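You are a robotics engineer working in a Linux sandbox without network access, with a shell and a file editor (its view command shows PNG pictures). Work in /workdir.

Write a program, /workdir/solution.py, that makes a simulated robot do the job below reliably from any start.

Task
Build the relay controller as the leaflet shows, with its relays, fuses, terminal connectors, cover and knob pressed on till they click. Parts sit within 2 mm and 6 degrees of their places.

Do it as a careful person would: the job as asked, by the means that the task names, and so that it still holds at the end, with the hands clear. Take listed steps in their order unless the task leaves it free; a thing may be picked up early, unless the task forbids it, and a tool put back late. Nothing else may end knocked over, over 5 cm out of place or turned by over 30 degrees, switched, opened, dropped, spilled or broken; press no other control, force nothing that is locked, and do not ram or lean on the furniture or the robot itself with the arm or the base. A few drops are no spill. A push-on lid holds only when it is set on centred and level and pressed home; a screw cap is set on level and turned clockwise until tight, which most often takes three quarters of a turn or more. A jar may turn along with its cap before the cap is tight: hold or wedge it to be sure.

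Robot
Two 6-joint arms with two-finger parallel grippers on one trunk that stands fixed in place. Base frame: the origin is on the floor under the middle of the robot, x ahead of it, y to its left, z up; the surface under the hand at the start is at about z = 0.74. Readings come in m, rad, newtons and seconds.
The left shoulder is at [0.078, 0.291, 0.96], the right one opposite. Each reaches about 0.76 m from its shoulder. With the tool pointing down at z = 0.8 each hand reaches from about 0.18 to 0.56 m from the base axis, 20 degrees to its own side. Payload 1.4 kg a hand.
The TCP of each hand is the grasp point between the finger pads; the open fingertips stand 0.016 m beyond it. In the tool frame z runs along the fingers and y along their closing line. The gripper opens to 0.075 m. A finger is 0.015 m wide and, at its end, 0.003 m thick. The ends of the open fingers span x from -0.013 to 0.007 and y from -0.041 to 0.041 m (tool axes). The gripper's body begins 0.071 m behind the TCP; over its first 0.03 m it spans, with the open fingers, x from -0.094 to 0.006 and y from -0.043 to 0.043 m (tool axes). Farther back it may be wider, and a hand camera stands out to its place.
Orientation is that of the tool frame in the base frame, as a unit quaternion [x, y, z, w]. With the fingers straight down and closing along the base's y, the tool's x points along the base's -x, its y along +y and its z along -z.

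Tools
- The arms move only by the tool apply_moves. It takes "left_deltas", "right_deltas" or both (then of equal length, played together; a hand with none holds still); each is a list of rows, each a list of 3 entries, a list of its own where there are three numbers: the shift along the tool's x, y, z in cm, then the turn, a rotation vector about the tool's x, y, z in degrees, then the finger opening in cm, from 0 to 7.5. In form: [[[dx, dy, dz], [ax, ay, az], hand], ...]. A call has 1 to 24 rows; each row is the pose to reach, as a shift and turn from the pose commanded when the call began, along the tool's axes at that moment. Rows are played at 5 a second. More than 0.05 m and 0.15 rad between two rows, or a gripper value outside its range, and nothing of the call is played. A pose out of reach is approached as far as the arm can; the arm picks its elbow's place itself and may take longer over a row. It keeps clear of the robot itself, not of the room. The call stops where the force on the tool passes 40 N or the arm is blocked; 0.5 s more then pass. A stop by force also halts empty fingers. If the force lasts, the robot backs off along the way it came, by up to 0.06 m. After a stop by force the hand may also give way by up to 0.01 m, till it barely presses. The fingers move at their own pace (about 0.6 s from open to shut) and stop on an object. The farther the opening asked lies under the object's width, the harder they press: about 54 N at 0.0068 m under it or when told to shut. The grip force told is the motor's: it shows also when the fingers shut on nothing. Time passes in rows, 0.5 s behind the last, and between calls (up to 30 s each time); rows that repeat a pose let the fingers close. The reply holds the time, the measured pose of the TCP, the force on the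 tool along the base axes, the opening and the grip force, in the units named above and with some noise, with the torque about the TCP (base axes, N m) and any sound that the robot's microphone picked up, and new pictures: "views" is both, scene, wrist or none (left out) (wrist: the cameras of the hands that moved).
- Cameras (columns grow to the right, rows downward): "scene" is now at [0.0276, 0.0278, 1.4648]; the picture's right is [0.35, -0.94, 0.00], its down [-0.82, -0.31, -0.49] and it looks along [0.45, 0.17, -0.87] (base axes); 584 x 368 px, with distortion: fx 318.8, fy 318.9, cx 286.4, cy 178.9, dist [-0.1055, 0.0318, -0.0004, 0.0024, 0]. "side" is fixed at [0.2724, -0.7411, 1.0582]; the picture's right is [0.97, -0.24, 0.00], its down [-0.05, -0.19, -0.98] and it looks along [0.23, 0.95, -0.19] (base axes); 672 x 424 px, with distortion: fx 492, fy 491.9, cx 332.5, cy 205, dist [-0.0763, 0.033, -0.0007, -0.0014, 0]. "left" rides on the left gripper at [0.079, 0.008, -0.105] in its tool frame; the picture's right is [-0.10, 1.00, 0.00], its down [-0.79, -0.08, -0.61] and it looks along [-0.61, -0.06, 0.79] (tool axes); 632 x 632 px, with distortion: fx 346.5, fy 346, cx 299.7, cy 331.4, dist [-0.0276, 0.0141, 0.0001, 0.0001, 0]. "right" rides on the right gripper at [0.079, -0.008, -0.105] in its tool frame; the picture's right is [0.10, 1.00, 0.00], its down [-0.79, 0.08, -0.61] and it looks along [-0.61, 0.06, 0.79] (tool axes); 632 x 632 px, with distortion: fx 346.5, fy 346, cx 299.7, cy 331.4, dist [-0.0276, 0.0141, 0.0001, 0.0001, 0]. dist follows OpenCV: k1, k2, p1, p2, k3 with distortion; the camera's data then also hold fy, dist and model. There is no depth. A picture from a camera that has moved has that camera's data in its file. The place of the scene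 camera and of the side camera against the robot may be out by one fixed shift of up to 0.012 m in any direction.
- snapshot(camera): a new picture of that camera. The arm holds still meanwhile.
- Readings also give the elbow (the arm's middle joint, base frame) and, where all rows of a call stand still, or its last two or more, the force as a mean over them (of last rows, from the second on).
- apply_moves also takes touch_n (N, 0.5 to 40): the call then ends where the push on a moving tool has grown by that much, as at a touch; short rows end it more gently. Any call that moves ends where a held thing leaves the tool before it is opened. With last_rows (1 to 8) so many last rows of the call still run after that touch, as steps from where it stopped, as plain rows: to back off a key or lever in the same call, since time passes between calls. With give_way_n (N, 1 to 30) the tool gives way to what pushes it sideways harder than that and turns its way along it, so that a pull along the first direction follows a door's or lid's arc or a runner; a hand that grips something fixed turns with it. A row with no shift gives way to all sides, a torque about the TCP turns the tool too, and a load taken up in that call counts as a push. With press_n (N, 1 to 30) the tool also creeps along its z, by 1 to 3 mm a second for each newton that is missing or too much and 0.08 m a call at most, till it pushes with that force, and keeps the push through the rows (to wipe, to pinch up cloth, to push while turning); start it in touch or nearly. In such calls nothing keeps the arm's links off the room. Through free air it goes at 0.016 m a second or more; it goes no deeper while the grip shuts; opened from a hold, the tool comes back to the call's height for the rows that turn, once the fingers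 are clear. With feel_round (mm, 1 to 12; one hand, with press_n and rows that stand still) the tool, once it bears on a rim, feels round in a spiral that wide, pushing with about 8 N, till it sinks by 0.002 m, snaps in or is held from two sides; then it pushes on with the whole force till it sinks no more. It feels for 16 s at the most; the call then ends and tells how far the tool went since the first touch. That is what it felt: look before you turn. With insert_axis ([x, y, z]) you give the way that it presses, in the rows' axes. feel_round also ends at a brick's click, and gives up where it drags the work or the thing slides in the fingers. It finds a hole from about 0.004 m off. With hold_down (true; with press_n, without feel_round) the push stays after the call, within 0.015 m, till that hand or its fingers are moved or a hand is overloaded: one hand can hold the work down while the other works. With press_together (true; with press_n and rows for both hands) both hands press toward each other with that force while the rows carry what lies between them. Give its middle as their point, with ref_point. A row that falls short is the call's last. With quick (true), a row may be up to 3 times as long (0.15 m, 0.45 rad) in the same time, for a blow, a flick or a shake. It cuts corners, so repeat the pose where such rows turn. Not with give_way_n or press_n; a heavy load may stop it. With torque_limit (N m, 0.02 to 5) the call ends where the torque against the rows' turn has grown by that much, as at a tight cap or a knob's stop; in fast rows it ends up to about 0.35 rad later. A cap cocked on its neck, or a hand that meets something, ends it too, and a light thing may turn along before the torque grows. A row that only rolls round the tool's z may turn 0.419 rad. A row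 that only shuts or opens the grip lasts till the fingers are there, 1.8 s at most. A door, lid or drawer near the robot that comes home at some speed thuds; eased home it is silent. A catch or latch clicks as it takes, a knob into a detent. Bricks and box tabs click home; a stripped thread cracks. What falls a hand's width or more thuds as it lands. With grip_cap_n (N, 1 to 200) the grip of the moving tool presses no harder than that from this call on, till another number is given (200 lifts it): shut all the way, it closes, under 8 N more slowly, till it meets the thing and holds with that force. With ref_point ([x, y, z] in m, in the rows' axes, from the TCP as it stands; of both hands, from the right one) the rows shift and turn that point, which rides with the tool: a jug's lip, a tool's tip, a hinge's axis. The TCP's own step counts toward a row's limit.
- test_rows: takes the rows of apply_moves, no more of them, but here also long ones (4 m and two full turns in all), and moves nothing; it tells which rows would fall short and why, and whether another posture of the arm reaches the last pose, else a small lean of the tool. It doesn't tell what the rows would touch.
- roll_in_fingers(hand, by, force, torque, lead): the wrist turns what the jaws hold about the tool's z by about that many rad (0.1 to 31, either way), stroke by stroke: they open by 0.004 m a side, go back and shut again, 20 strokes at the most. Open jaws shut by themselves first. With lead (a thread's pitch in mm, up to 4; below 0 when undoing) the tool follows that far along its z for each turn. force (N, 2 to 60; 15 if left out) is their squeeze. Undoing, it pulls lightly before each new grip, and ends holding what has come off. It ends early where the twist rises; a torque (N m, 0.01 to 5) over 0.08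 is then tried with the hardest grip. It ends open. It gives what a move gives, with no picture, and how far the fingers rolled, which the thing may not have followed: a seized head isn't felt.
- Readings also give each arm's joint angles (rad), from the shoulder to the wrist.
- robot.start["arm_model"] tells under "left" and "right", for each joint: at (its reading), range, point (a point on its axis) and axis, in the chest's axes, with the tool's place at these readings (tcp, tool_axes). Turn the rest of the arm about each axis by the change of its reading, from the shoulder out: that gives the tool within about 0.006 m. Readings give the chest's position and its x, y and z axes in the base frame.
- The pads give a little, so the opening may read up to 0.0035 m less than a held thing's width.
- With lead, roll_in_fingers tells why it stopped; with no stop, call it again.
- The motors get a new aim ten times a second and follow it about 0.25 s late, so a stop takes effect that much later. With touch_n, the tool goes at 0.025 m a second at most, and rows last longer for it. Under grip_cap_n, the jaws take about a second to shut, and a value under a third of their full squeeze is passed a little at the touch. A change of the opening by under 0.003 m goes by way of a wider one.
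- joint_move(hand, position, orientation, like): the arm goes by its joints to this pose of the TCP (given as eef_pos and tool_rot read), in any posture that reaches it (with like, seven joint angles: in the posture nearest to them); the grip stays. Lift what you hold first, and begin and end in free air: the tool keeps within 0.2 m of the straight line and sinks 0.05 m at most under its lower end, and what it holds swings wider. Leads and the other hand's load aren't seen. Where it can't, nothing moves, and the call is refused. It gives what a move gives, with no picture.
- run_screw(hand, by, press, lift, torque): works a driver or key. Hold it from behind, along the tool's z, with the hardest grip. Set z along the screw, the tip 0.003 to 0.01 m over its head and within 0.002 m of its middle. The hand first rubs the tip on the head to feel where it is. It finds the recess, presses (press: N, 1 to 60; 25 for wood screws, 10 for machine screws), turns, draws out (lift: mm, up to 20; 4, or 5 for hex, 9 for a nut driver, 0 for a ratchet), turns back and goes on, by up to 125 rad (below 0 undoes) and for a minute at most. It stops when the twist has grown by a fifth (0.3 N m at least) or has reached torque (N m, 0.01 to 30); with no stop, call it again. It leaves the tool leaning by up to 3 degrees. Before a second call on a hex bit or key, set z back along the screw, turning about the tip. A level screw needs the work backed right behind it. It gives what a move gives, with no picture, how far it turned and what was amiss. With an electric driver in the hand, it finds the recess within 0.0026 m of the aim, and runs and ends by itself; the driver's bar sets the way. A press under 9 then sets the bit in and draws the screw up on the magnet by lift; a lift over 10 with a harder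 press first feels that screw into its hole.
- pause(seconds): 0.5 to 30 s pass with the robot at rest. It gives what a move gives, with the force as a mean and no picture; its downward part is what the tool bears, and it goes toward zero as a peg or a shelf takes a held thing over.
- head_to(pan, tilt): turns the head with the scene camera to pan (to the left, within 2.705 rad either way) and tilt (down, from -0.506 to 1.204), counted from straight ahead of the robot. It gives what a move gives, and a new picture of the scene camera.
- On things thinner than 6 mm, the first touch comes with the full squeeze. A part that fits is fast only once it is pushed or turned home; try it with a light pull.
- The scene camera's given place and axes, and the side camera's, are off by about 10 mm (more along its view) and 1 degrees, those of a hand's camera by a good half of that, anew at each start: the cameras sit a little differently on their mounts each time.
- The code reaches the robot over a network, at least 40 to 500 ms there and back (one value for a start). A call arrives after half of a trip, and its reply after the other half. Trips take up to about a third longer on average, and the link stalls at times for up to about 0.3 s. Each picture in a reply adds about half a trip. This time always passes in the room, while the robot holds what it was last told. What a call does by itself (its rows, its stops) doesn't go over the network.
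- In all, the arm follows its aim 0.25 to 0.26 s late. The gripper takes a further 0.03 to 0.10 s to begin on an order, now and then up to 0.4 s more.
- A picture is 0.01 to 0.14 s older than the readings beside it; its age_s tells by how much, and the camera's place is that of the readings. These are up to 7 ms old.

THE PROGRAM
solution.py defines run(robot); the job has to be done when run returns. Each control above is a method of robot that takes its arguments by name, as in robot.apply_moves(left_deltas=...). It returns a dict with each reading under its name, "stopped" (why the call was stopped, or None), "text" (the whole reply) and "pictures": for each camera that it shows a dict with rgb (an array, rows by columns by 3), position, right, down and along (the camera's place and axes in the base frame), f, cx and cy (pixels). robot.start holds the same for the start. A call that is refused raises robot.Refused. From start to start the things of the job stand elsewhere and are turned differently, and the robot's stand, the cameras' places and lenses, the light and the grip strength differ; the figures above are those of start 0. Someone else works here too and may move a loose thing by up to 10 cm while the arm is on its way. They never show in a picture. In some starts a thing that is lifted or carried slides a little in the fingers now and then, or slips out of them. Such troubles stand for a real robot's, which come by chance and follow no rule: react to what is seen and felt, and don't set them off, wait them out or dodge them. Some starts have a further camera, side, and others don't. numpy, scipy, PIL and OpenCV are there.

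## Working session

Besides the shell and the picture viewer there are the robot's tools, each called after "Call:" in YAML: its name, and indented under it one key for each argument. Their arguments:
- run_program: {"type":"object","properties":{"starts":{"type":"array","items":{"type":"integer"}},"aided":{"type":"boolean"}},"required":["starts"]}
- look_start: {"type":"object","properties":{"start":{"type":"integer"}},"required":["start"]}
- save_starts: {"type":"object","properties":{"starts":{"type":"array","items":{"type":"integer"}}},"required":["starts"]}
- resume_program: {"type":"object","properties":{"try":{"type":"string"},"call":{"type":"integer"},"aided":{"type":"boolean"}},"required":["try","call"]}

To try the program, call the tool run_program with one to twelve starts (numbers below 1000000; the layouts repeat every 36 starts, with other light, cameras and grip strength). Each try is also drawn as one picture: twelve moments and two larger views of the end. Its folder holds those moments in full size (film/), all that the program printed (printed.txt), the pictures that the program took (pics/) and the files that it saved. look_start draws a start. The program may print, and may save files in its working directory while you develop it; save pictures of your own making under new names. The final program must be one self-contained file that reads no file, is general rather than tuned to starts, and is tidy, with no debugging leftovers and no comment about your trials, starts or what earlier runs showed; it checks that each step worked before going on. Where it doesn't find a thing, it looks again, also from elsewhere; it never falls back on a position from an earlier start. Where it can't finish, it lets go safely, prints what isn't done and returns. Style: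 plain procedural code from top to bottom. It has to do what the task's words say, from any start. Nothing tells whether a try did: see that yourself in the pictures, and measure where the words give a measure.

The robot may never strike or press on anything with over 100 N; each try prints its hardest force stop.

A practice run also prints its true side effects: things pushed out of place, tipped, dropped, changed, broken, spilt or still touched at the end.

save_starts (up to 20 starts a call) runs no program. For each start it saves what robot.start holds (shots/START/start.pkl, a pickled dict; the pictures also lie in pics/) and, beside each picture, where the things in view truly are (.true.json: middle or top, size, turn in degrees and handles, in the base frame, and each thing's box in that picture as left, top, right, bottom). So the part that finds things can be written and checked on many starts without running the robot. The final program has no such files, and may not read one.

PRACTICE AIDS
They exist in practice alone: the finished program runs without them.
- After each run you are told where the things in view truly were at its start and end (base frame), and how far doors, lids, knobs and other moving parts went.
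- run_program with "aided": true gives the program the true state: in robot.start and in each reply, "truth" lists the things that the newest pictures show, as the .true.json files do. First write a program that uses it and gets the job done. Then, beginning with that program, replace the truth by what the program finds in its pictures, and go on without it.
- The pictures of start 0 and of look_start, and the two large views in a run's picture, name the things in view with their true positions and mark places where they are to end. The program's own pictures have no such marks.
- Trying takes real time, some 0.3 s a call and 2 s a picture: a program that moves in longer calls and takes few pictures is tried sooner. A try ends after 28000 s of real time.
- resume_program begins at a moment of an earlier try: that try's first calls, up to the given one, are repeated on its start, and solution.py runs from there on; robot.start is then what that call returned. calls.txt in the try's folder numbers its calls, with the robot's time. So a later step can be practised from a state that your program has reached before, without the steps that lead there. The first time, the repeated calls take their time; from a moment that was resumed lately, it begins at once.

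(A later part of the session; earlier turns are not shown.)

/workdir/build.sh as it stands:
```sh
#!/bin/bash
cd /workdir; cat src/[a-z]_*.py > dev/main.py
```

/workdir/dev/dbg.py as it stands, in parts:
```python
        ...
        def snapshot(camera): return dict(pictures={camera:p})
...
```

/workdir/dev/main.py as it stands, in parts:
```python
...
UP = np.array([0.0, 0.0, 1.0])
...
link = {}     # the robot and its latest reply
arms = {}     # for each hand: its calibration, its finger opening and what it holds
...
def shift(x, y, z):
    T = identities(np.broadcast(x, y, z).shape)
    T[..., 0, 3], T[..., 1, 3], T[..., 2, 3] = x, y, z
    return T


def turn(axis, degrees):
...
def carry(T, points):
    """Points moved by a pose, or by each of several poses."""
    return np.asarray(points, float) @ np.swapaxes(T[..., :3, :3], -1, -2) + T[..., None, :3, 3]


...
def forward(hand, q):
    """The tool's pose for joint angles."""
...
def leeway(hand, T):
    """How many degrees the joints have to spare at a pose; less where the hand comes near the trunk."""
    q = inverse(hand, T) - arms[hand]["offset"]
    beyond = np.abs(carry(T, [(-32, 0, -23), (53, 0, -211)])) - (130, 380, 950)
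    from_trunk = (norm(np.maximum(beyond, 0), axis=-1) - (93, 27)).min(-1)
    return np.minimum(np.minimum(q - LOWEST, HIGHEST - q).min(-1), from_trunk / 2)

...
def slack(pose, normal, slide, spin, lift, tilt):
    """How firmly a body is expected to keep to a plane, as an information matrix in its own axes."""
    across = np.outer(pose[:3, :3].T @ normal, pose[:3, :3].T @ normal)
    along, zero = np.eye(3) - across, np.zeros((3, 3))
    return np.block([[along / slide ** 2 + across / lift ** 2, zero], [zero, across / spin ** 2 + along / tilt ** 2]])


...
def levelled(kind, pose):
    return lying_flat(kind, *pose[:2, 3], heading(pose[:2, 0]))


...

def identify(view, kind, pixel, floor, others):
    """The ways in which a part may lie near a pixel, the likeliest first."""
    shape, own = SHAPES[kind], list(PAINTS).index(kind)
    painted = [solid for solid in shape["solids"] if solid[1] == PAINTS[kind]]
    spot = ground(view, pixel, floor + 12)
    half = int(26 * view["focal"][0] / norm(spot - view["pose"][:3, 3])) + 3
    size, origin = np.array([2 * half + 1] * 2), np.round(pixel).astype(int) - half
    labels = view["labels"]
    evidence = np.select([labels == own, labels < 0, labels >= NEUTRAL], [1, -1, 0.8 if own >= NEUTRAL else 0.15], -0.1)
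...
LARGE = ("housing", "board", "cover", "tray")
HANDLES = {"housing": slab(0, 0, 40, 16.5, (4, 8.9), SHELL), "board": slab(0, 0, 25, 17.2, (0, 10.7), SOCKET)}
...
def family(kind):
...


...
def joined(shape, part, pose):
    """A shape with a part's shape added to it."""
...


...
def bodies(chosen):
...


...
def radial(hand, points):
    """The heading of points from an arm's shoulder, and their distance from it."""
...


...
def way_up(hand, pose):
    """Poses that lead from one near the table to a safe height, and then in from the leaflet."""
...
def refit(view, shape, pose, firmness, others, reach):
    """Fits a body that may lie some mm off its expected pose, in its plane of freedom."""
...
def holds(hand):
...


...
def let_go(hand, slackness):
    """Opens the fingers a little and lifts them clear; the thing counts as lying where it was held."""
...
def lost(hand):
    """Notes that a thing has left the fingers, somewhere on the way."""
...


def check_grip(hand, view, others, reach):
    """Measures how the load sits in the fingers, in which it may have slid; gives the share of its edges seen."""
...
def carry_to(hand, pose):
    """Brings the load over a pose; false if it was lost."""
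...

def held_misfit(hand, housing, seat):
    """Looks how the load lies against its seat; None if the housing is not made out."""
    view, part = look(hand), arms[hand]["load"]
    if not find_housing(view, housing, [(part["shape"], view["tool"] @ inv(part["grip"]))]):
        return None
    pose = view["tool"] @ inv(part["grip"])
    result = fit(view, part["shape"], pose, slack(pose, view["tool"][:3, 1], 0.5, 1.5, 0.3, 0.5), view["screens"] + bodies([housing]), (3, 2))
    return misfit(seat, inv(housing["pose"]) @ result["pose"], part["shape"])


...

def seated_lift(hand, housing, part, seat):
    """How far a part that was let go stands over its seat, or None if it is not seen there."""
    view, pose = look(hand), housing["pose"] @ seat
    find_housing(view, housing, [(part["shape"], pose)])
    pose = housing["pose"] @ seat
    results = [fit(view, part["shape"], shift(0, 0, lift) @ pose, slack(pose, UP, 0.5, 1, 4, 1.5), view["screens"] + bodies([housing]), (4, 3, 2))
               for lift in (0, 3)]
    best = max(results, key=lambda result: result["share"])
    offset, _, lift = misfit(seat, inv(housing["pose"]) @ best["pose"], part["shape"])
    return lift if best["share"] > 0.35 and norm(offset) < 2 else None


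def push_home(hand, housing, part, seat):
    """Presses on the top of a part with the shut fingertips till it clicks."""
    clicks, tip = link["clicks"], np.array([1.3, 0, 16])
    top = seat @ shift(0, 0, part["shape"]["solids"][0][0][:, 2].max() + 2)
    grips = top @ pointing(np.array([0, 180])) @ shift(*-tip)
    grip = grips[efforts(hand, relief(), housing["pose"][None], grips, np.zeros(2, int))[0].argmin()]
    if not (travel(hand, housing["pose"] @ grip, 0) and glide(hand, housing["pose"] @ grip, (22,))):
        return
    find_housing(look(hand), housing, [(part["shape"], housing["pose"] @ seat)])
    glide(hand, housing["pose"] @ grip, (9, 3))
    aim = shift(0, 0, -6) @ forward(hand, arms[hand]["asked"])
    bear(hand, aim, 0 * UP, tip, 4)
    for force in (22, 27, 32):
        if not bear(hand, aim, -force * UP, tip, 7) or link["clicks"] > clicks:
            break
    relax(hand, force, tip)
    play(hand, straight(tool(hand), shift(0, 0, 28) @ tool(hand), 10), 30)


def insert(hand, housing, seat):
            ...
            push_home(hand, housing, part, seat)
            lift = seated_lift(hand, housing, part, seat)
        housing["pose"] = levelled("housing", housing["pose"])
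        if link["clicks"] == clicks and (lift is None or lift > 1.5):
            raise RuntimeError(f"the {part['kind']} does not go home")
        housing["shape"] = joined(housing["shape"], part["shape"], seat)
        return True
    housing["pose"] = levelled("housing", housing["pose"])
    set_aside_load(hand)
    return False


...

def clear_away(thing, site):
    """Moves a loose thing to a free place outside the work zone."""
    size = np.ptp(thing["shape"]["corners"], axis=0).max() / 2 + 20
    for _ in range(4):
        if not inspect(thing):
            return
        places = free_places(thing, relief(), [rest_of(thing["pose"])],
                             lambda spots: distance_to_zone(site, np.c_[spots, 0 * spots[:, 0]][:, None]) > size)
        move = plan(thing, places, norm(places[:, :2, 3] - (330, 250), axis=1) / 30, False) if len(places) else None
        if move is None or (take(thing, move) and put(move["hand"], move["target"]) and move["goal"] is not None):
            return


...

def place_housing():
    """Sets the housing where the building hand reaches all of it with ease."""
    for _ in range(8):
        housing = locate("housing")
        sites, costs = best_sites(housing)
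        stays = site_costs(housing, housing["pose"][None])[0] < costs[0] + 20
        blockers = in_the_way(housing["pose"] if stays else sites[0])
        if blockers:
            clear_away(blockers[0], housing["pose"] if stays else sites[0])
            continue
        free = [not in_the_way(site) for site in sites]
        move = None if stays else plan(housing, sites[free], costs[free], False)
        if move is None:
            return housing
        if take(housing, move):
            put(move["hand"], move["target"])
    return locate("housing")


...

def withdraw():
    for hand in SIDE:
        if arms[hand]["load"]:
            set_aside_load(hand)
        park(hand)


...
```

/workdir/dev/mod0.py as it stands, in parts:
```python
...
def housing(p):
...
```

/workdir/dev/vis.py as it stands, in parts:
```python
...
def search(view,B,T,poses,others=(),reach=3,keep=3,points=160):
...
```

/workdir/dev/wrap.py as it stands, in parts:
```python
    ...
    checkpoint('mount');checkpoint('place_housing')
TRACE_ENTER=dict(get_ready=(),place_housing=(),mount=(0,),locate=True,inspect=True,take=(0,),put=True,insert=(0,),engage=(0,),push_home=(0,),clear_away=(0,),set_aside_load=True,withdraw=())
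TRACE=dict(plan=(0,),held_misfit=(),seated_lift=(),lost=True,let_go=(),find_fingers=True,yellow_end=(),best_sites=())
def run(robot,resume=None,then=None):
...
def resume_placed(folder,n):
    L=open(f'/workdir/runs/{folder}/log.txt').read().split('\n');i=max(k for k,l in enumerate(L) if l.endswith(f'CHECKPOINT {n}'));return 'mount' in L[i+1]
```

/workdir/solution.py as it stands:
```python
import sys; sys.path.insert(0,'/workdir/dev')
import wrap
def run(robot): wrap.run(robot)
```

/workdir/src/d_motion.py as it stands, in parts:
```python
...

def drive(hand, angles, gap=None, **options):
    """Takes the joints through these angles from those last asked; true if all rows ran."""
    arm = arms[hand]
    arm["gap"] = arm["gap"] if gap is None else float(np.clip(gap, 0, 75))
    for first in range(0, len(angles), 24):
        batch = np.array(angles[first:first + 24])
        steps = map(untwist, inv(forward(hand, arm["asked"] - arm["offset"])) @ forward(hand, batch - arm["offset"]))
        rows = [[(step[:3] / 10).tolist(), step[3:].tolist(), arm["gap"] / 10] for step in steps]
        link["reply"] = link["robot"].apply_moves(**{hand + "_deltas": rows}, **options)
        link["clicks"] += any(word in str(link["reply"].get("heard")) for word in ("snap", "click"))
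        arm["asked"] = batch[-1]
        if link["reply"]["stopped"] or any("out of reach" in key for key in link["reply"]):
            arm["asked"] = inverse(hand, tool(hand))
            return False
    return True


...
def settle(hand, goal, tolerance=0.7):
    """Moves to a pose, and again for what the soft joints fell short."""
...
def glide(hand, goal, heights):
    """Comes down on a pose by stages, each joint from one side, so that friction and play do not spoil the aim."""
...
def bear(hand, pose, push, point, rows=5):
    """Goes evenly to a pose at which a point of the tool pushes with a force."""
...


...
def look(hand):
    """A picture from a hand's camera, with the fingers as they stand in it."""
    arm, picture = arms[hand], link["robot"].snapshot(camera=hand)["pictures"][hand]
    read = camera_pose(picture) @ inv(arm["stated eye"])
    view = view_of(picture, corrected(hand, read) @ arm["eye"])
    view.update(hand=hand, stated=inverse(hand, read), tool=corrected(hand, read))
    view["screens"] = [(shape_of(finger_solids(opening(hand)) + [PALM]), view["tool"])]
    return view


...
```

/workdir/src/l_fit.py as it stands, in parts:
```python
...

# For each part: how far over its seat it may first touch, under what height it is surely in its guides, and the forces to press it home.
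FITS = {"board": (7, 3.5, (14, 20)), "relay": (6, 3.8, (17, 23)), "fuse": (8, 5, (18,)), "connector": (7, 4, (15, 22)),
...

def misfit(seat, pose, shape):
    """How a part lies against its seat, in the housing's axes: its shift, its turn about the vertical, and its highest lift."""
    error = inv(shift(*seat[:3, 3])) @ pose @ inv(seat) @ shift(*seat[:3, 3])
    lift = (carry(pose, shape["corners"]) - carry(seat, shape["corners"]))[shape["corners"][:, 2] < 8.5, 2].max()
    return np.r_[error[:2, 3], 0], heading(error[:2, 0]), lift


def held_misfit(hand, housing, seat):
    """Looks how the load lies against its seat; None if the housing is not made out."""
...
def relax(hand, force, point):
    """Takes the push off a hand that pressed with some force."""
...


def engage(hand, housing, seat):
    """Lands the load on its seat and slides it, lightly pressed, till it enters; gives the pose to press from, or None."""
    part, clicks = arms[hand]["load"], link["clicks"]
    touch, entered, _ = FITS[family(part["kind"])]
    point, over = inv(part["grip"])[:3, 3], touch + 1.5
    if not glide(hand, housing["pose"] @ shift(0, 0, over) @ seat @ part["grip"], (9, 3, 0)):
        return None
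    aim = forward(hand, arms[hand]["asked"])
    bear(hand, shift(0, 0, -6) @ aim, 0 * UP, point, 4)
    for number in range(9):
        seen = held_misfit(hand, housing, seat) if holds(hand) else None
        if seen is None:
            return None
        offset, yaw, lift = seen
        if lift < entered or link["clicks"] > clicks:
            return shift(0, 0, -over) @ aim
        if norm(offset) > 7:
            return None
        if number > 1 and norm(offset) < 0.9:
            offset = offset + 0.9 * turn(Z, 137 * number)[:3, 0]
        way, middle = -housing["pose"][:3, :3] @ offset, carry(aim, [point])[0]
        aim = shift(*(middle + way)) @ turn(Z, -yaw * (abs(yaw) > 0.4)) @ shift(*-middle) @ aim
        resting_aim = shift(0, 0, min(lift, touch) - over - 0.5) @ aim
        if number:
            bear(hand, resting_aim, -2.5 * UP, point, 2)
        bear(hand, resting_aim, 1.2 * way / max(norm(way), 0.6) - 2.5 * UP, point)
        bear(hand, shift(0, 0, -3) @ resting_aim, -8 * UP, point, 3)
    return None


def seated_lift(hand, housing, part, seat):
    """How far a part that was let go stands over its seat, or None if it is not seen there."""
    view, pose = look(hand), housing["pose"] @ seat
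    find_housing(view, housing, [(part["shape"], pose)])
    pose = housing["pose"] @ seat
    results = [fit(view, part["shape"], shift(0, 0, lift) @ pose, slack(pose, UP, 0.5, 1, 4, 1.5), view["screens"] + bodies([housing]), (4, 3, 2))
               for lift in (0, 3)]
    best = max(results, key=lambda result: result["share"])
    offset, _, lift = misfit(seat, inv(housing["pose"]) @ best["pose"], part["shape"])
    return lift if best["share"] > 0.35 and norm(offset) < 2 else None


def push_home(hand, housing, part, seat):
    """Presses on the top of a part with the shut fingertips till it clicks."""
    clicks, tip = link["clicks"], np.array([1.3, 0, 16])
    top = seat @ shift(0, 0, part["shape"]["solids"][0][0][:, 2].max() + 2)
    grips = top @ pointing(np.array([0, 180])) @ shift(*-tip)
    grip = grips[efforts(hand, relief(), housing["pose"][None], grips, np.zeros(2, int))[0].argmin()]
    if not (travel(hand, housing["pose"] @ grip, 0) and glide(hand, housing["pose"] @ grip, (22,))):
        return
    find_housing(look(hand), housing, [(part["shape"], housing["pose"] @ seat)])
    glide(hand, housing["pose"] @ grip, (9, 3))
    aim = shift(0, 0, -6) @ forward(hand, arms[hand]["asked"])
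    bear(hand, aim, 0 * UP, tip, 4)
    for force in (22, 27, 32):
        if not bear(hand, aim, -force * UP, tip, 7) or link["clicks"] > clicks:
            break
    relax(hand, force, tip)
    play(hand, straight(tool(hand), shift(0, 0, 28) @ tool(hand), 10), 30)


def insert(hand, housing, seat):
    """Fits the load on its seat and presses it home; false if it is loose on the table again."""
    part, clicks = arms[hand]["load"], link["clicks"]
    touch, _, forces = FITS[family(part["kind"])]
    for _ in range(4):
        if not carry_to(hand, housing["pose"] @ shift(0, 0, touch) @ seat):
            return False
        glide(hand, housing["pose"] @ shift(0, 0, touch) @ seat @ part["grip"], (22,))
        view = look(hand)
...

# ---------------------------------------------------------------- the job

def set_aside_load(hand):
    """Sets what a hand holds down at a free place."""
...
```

```bash
cd /workdir; cat > tools/lg.py <<'EOF'
"""lg.py RUN [from [to]] [-v]: compact log"""
import sys,re,glob
a=[x for x in sys.argv[1:] if x[0]!='-'];v='-v' in sys.argv
lo=int(a[1]) if len(a)>1 else 0;hi=int(a[2]) if len(a)>2 else 10**9
out=[];cur='';last=None
for l in open(sorted(glob.glob(f'/workdir/runs/{a[0]}*'))[0]+'/log.txt'):
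    m=re.match(r'\s*(\d+)\s+([\d.]+)\s+(.*)',l)
    if not m: cur+='\n'+l.rstrip();continue
    n,t,s=int(m[1]),float(m[2]),m[3].strip()
    if not lo<=n<=hi: continue
    w=s.split()
    if v: out.append(f'{n} '+s.replace('share ','')[:190]);continue
    if w[0] in('mount','place_housing','withdraw'): out.append(cur);cur=f'#{n} {t:.0f}s {s}:'
    elif w[0]=='plan':
        m=re.search(r'-> \[(\w)\w+ w(\d+).*?->\((.*?)\) cost (\d+) goal (\w+)',s);cur+=f' [{m[1]}{m[2]} c{m[4]}'+('' if m[5]!='None' else ' via '+re.sub(r'\.\d','',m[3]))+']' if m else ' [NOPLAN]'
    elif w[0] in('take','put','insert','engage'): cur+=f' {w[0][:3].upper()}{n}'
    elif w[0] in('clear_away','set_aside_load','push_home','lost','REFUSED'): cur+=' '+s[:44].upper()+f'@{n}'
    elif w[0]=='refit': cur+=' '+re.search(r'share 0?(\S+)',s)[1]
    elif w[0]=='identify': cur+=' i'+w[2][0]+re.search(r'share 0?(\S+)',s)[1]
    elif w[0]=='held_misfit':
        x=re.findall(r'-?\d+\.?\d*',s);cur+=f'({float(x[0]):.1f},{float(x[1]):.1f},{float(x[3]):.0f}°,z{float(x[4]):.1f})' if x else '(None)'
    elif w[0]=='seated_lift': cur+=' lift='+w[2]
    elif w[0]=='!!': cur+=' '+re.sub(r"[{}']|heard: ",'',s[3:]).replace('  ',' ').replace('[ ','[')[:90].upper()
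    elif s.startswith('= False'): cur+=f' ✗{n}'
    elif w[0] in('END','Traceback','NOTE'): cur+=' '+s
out.append(cur);print('\n'.join(out))
EOF
python tools/lg.py 030 497
```

```text
 .55 .77 ENG497 .76(0.1,2.1,-1°,z7.7) .75(-0.3,1.1,-0°,z7.3) .76(-1.7,-0.5,-0°,z7.4) .76(-1.2,-0.2,-0°,z7.4) .74(-0.7,-0.0,0°,z7.5) .76(-0.0,-0.0,0°,z7.5) .75(-0.2,0.2,-0°,z7.4) .75(0.0,-0.4,0°,z7.4) .73(0.4,0.2,0°,z7.5) SET_ASIDE_LOAD LEFT@537 PUT537 .71 ✗546 ir.85 [l29 c84 via 237,614,744 y-60 rest1] TAK551 .87 PUT559 .71 ir.87 [l29 c51] TAK569 .74 INS577 .48 .82 ENG581 .78(0.8,0.8,-0°,z7.5) .77(0.7,0.2,-0°,z4.7) HEARD: SNAP [-0.6 -0.4 17. ] .78 lift=0.69
#594 1185s mount green connector: ig.94 [l14 c36] TAK596 .72 INS604 .29 .67 ENG607 .55(0.8,1.2,-0°,z6.8) HEARD: SNAP [0.3 -0.8 6.7] .55(2.1,-0.3,-0°,z0.8) .61 lift=0.04
#619 1235s mount green connector: ig.89 [r14 c72 via 283,58,740 y-120] TAK622 .82 PUT630 .71 ig.88 [l23 c35] TAK642 .92 INS650 .63 .81 ENG653 .68(-0.1,1.2,-0°,z2.8) HEARD: SNAP [0.8 0.5 12.8] .74 lift=-0.53
#663 1329s mount green connector: ig.65 ig.94 [r23 c67 via 283,58,740 y150] TAK666 .82 PUT674 .78 ig.72 [l14 c33] TAK686 .84 INS694 .23 .72 ENG697 .56(1.6,-1.0,-0°,z5.8) .56(1.5,-0.4,-0°,z5.5) HEARD: SNAP [-0.7 -0.4 7.3] .58(-1.4,-0.0,1°,z-1.0) .70 lift=None
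#713 1437s mount grey connector: ig.66 [r33 c66 via 283,58,740 y60] TAK716 .82 PUT724 .75 ig.61 [l33 c33] TAK736 .62 INS744 .65 .72 ENG747 .63(0.6,0.8,-0°,z4.7) HEARD: SNAP [-0.4 -0.1 7.7] .64(-0.2,0.5,0°,z-0.8) .69 lift=-0.30
#759 1533s mount orange connector: io.88 [r14 c71 via 283,58,740 y60] TAK762 .79 PUT770 .57 io.79 [l13 c33] TAK782 .81 INS790 .67 .74 ENG793 .66(1.5,-0.1,0°,z5.6) HEARD: SNAP [-0.2 -0.7 8. ] .64(-0.1,0.5,-0°,z-0.7) .71 lift=-0.75
#805 1634s mount cover: [l54 c36] TAK807 .93 INS815 .79 .64 ENG819 .65(0.4,-0.1,-0°,z9.7) HEARD: SNAP [0.3 0.1 1.4] .63(0.6,0.3,0°,z0.7) .64 lift=0.77
#831 1686s mount knob: ik.67 [l22 c35] TAK833 .63 INS841 .48 .79 ENG844 .75(1.6,1.4,0°,z10.6) HEARD: SNAP [0.9 0. 4.2] .76(-0.4,-0.3,0°,z-0.4) .83 lift=0.02
#856 1736s withdraw: END cpu 98
```

```bash
cd /workdir; export OMP_NUM_THREADS=1; ls runs/030_start24/pics | sed -n 9,16p; python tools/ov.py r030 71:f 94:f 117:f 328 336 376
```

```text
002_left.json
002_left.png
005_right.json
005_right.png
006_scene.json
006_scene.png
009_left.json
009_left.png
```

View /workdir/v.png

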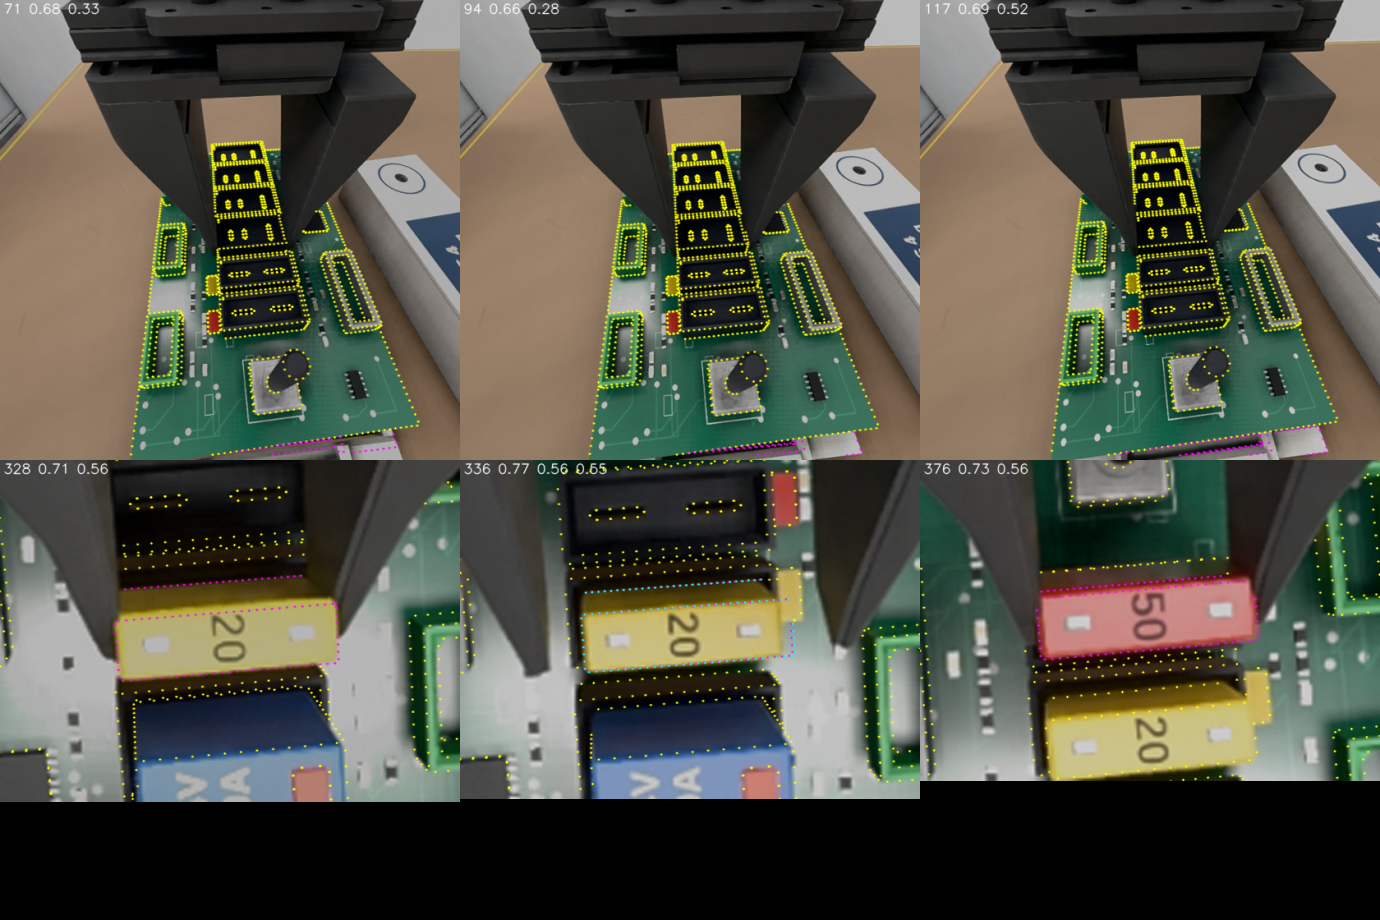

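```bash
cd /workdir; export OMP_NUM_THREADS=1; ls -l --time-style=full-iso runs/030_start24/state{38,58,594,831}.pkl runs/030_start24/log.txt runs/030_start24/film.png | awk '{print $7,$9}'; du -sh runs/030_start24; df -h /workdir | tail -1; /usr/bin/time -v python tools/plantest.py 0 2>&1 | grep -E "Maximum res|Elapsed"; python tools/ov.py r030 323:n 368:n 577:n 227 604 841
```

```text
00:00:00.000000000 runs/030_start24/film.png
23:42:45.473148768 runs/030_start24/log.txt
23:06:41.607331655 runs/030_start24/state38.pkl
23:07:41.881915332 runs/030_start24/state58.pkl
23:32:56.628704736 runs/030_start24/state594.pkl
23:41:42.371067989 runs/030_start24/state831.pkl
112M	runs/030_start24
/dev/vda        252G  2.6G   79G   4% /Traceback (most recent call last):
  File "/workdir/tools/ov.py", line 46, in <module>
    n=int(a.split(':')[0]);opt=a.split(':')[1] if ':' in a else '';v=picture(r,views,n);F=fits.get(n,[])
                                                                     ~~~~~~~^^^^^^^^^^^
  File "/workdir/tools/ov.py", line 16, in picture
    v=dict(views[n][0]);cam=v['hand'] or 'scene'
           ~~~~~^^^
KeyError: 577
```

```bash
cd /workdir; export OMP_NUM_THREADS=1; python tools/lg.py 030 577 582 -v | head -4;  python tools/lg.py 030 604 608 -v | head -3; python tools/lg.py 030 841 845 -v | head -3; cat > /tmp/mem.py <<'EOF'
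import resource,sys,runpy
sys.argv=['plantest.py','0']
runpy.run_path('tools/plantest.py',run_name='__main__')
print(resource.getrusage(resource.RUSAGE_SELF).ru_maxrss/1024,'MB')
EOF
python /tmp/mem.py | tail -2
```

```text
577 = True
577 insert left
581 refit view581 red fuse 0.48 (419.3,275.3,783.8 y91.5 t1.1) [-0.8 -0.   0.6  0.   1.8  0.1]
581 refit view581 unit 0.82 (416.9,315.1,740.0 y-88.2 t0.5) [ 1.5 -1.5 -0.  -0.3  0.4 -0.1]
604 = True
604 insert left
607 refit view607 green connector 0.29 (376.5,362.5,783.6 y-87.8 t0.6) [-1.3 -0.   0.4  0.  -0.5 -0. ]
841 = True
841 insert left
844 refit view844 knob 0.48 (410.3,255.4,823.1 y-88.9 t2.6) [ 1.6  0.3 -1.1 -0.8  1.6  0.1]
0 19 3s site 76 160226 CLEAR boa:l0 hou:l32l0 boa:l0 rel:l0 rel:l0 rel:l0 rel:l0 yel:l47 red:l47 gre:l0 gre:l0 gre:l0 gre:l0 ora:r32l0 cov:l45l0 kno:l0
220.4375 MB
```

```bash
cd /workdir; export OMP_NUM_THREADS=1; python tools/ov.py r030 323:n 368:n 581:n 227 607 844
```

```text
(no output)
```

View /workdir/v.png

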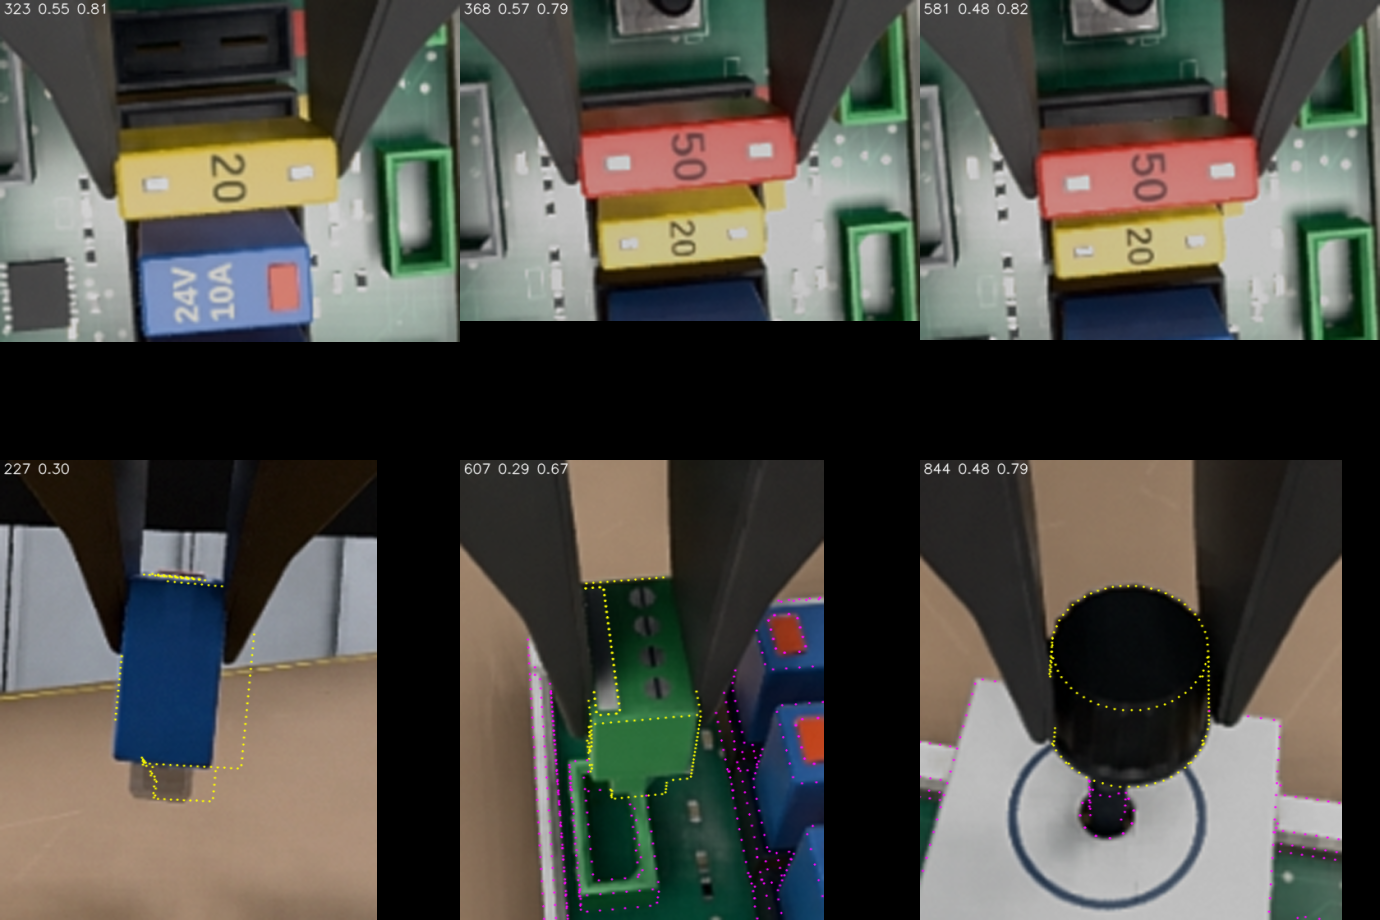

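```bash
cd /workdir
python - <<'EOF'
import re
p='src/d_motion.py';s=open(p).read()
s=s.replace('''def drive(hand, angles''','''def listen(reply):
    link["clicks"] += any(word in str(reply.get("heard")) for word in ("snap", "click"))
    return reply


def drive(hand, angles''')
s=s.replace('''        link["reply"] = link["robot"].apply_moves(**{hand + "_deltas": rows}, **options)
        link["clicks"] += any(word in str(link["reply"].get("heard")) for word in ("snap", "click"))
''','''        link["reply"] = listen(link["robot"].apply_moves(**{hand + "_deltas": rows}, **options))
''')
s=s.replace('''arms[hand], link["robot"].snapshot(camera=hand)["pictures"][hand]''','''arms[hand], listen(link["robot"].snapshot(camera=hand))["pictures"][hand]''')
open(p,'w').write(s)

p='src/l_fit.py';s=open(p).read()
a=s.index('# For each part: how far');b=s.index('def misfit(')
s=s[:a]+'''# For each part: how far over its seat it may first touch, under what height it seems to be in its guides, and the forces to press it home.
FITS = {"board": (13, 3.5, (14,)), "relay": (6, 3.8, (17, 23)), "fuse": (8, 5.6, (18, 23)), "connector": (7, 4, (15, 22)),
        "cover": (13, 4, (18, 26)), "knob": (10.5, 7, (15, 24))}
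# Where a part is slid to find its seat: mm across the line between the fingers, and along it.
SEARCH = [(0, 0), (0, 0), (1.3, 0.3), (-1.3, 0.3), (1.3, -0.3), (-2.8, 0), (2.8, 0), (-2.8, 0.5), (0, -0.5)]


def find_housing(view, housing, others):
    """Fits the housing with all that is in it; true if it was made out."""
    firmness = slack(housing["pose"], UP, 4, 2, 2, 1)
    result = refit(view, housing["shape"], housing["pose"], firmness, view["screens"] + others, 2.5)
    made_out = result["share"] > 0.45 and result["found"] > 50
    if made_out:
        housing["pose"] = result["pose"]
    return made_out


'''+s[b:]
a=s.index('def engage(');b=s.index('def seated_lift(')
s=s[:a]+'''def press(hand, housing, seat, aim, lift):
    """Presses the load down from some lift; true if it clicks or sinks."""
    part, clicks = arms[hand]["load"], link["clicks"]
    point = inv(part["grip"])[:3, 3]
    for force in FITS[family(part["kind"])][2]:
        if not bear(hand, aim, -force * UP, point, 6) or link["clicks"] > clicks:
            break
    bear(hand, aim, -8 * UP, point, 3)
    seen = None if link["clicks"] > clicks else held_misfit(hand, housing, seat)
    return seen is None or seen[2] < max(2, lift - 1)


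def engage(hand, housing, seat):
    """Lands the load on its seat, slides it lightly till it enters and presses it down; true if it went in."""
    part, clicks = arms[hand]["load"], link["clicks"]
    touch, entered, _ = FITS[family(part["kind"])]
    point, over = inv(part["grip"])[:3, 3], touch + 1.5
    if not glide(hand, housing["pose"] @ shift(0, 0, over) @ seat @ part["grip"], (9, 3, 0)):
        return False
    aim, along = forward(hand, arms[hand]["asked"]), (seat @ part["grip"])[:3, 1]
    bear(hand, shift(0, 0, -6) @ aim, 0 * UP, point, 4)
    for number, (crosswise, lengthwise) in enumerate(SEARCH):
        seen = held_misfit(hand, housing, seat) if holds(hand) and link["clicks"] == clicks else None
        if seen is None or norm(seen[0]) > 8:
            break
        offset, yaw, lift = seen
        if lift < entered and press(hand, housing, seat, shift(0, 0, -over) @ aim, lift):
            return True
        way, middle = housing["pose"][:3, :3] @ (crosswise * np.cross(along, UP) + lengthwise * along - offset), carry(aim, [point])[0]
        aim = shift(*(middle + way)) @ turn(Z, -yaw * (abs(yaw) > 0.4)) @ shift(*-middle) @ aim
        resting_aim = shift(0, 0, min(lift, touch) - over - 0.5) @ aim
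        if number:
            bear(hand, resting_aim, -2.5 * UP, point, 2)
        bear(hand, resting_aim, 1.2 * way / max(norm(way), 0.6) - 2.5 * UP, point)
        bear(hand, shift(0, 0, -3) @ resting_aim, -8 * UP, point, 3)
    else:
        seen = held_misfit(hand, housing, seat)
        if seen and seen[2] < entered:
            return press(hand, housing, seat, shift(0, 0, -over) @ aim, seen[2])
    return link["clicks"] > clicks


'''+s[b:]
s=s.replace('''top = seat @ shift(0, 0, part["shape"]["solids"][0][0][:, 2].max() + 2)''','''top = seat @ shift(0, 0, HANDLES.get(part["kind"], part["shape"]["solids"][0])[0][:, 2].max() + 2)''')
a=s.index('def insert(');b=s.index('# ---------------------------------------------------------------- the job')
s=s[:a]+'''def approach(hand, housing, seat):
    """Brings the load over its seat by way of a place beside the housing, where both show well; false if either is lost."""
    part = arms[hand]["load"]
    over = shift(0, 0, FITS[family(part["kind"])][0]) @ seat
    beside = housing["pose"] @ shift(0, np.array([-1, 1]) * (85 if part["kind"] in LARGE else 105) - seat[1, 3], 48) @ seat
    beside = beside[np.argmin(radial(hand, beside[:, :3, 3])[1] + 1000 * (leeway(hand, beside @ part["grip"]) < 3))]
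    if not carry_to(hand, beside):
        return False
    settle(hand, way_up(hand, beside @ part["grip"])[0], 3)
    view = look(hand)
    check_grip(hand, view, bodies([housing]), 3)
    found = find_housing(view, housing, [(part["shape"], view["tool"] @ inv(part["grip"]))])
    if not carry_to(hand, housing["pose"] @ over):
        return False
    glide(hand, housing["pose"] @ over @ part["grip"], (22,))
    if part["kind"] != "board":
        view = look(hand)
        found = find_housing(view, housing, [(part["shape"], view["tool"] @ inv(part["grip"]))])
    return found


def insert(hand, housing, seat):
    """Fits the load on its seat and presses it home; false if it is loose on the table again."""
    part, clicks, went_in = arms[hand]["load"], link["clicks"], False
    for _ in range(2):
        if went_in or not approach(hand, housing, seat):
            break
        went_in = engage(hand, housing, seat)
        relax(hand, 8, inv(part["grip"])[:3, 3])
    if went_in:
        let_go(hand, 10)
        lift = seated_lift(hand, housing, part, seat)
        for _ in range(2):
            if link["clicks"] > clicks or lift is None or (lift < 1.2 and part["kind"] == "board"):
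                break
            push_home(hand, housing, part, seat)
            lift = seated_lift(hand, housing, part, seat)
        if link["clicks"] == clicks and (lift is None or lift > 1.5):
            raise RuntimeError(f"the {part['kind']} does not go home")
        housing["shape"] = joined(housing["shape"], part["shape"], seat)
    housing["pose"] = levelled("housing", housing["pose"])
    if arms[hand]["load"]:
        set_aside_load(hand)
    return went_in


'''+s[b:]
open(p,'w').write(s)
EOF
sed -i "s/TRACE_ENTER=dict(get_ready=(),/TRACE_ENTER=dict(get_ready=(),approach=(),press=(),/" dev/wrap.py
sed -i "s/elif w\[0\] in('take','put','insert','engage')/elif w[0] in('take','put','approach','engage','press')/" tools/lg.py
./build.sh; python -c "
import sys; sys.path.insert(0,'dev'); import main"
```

```text
(no output)
```

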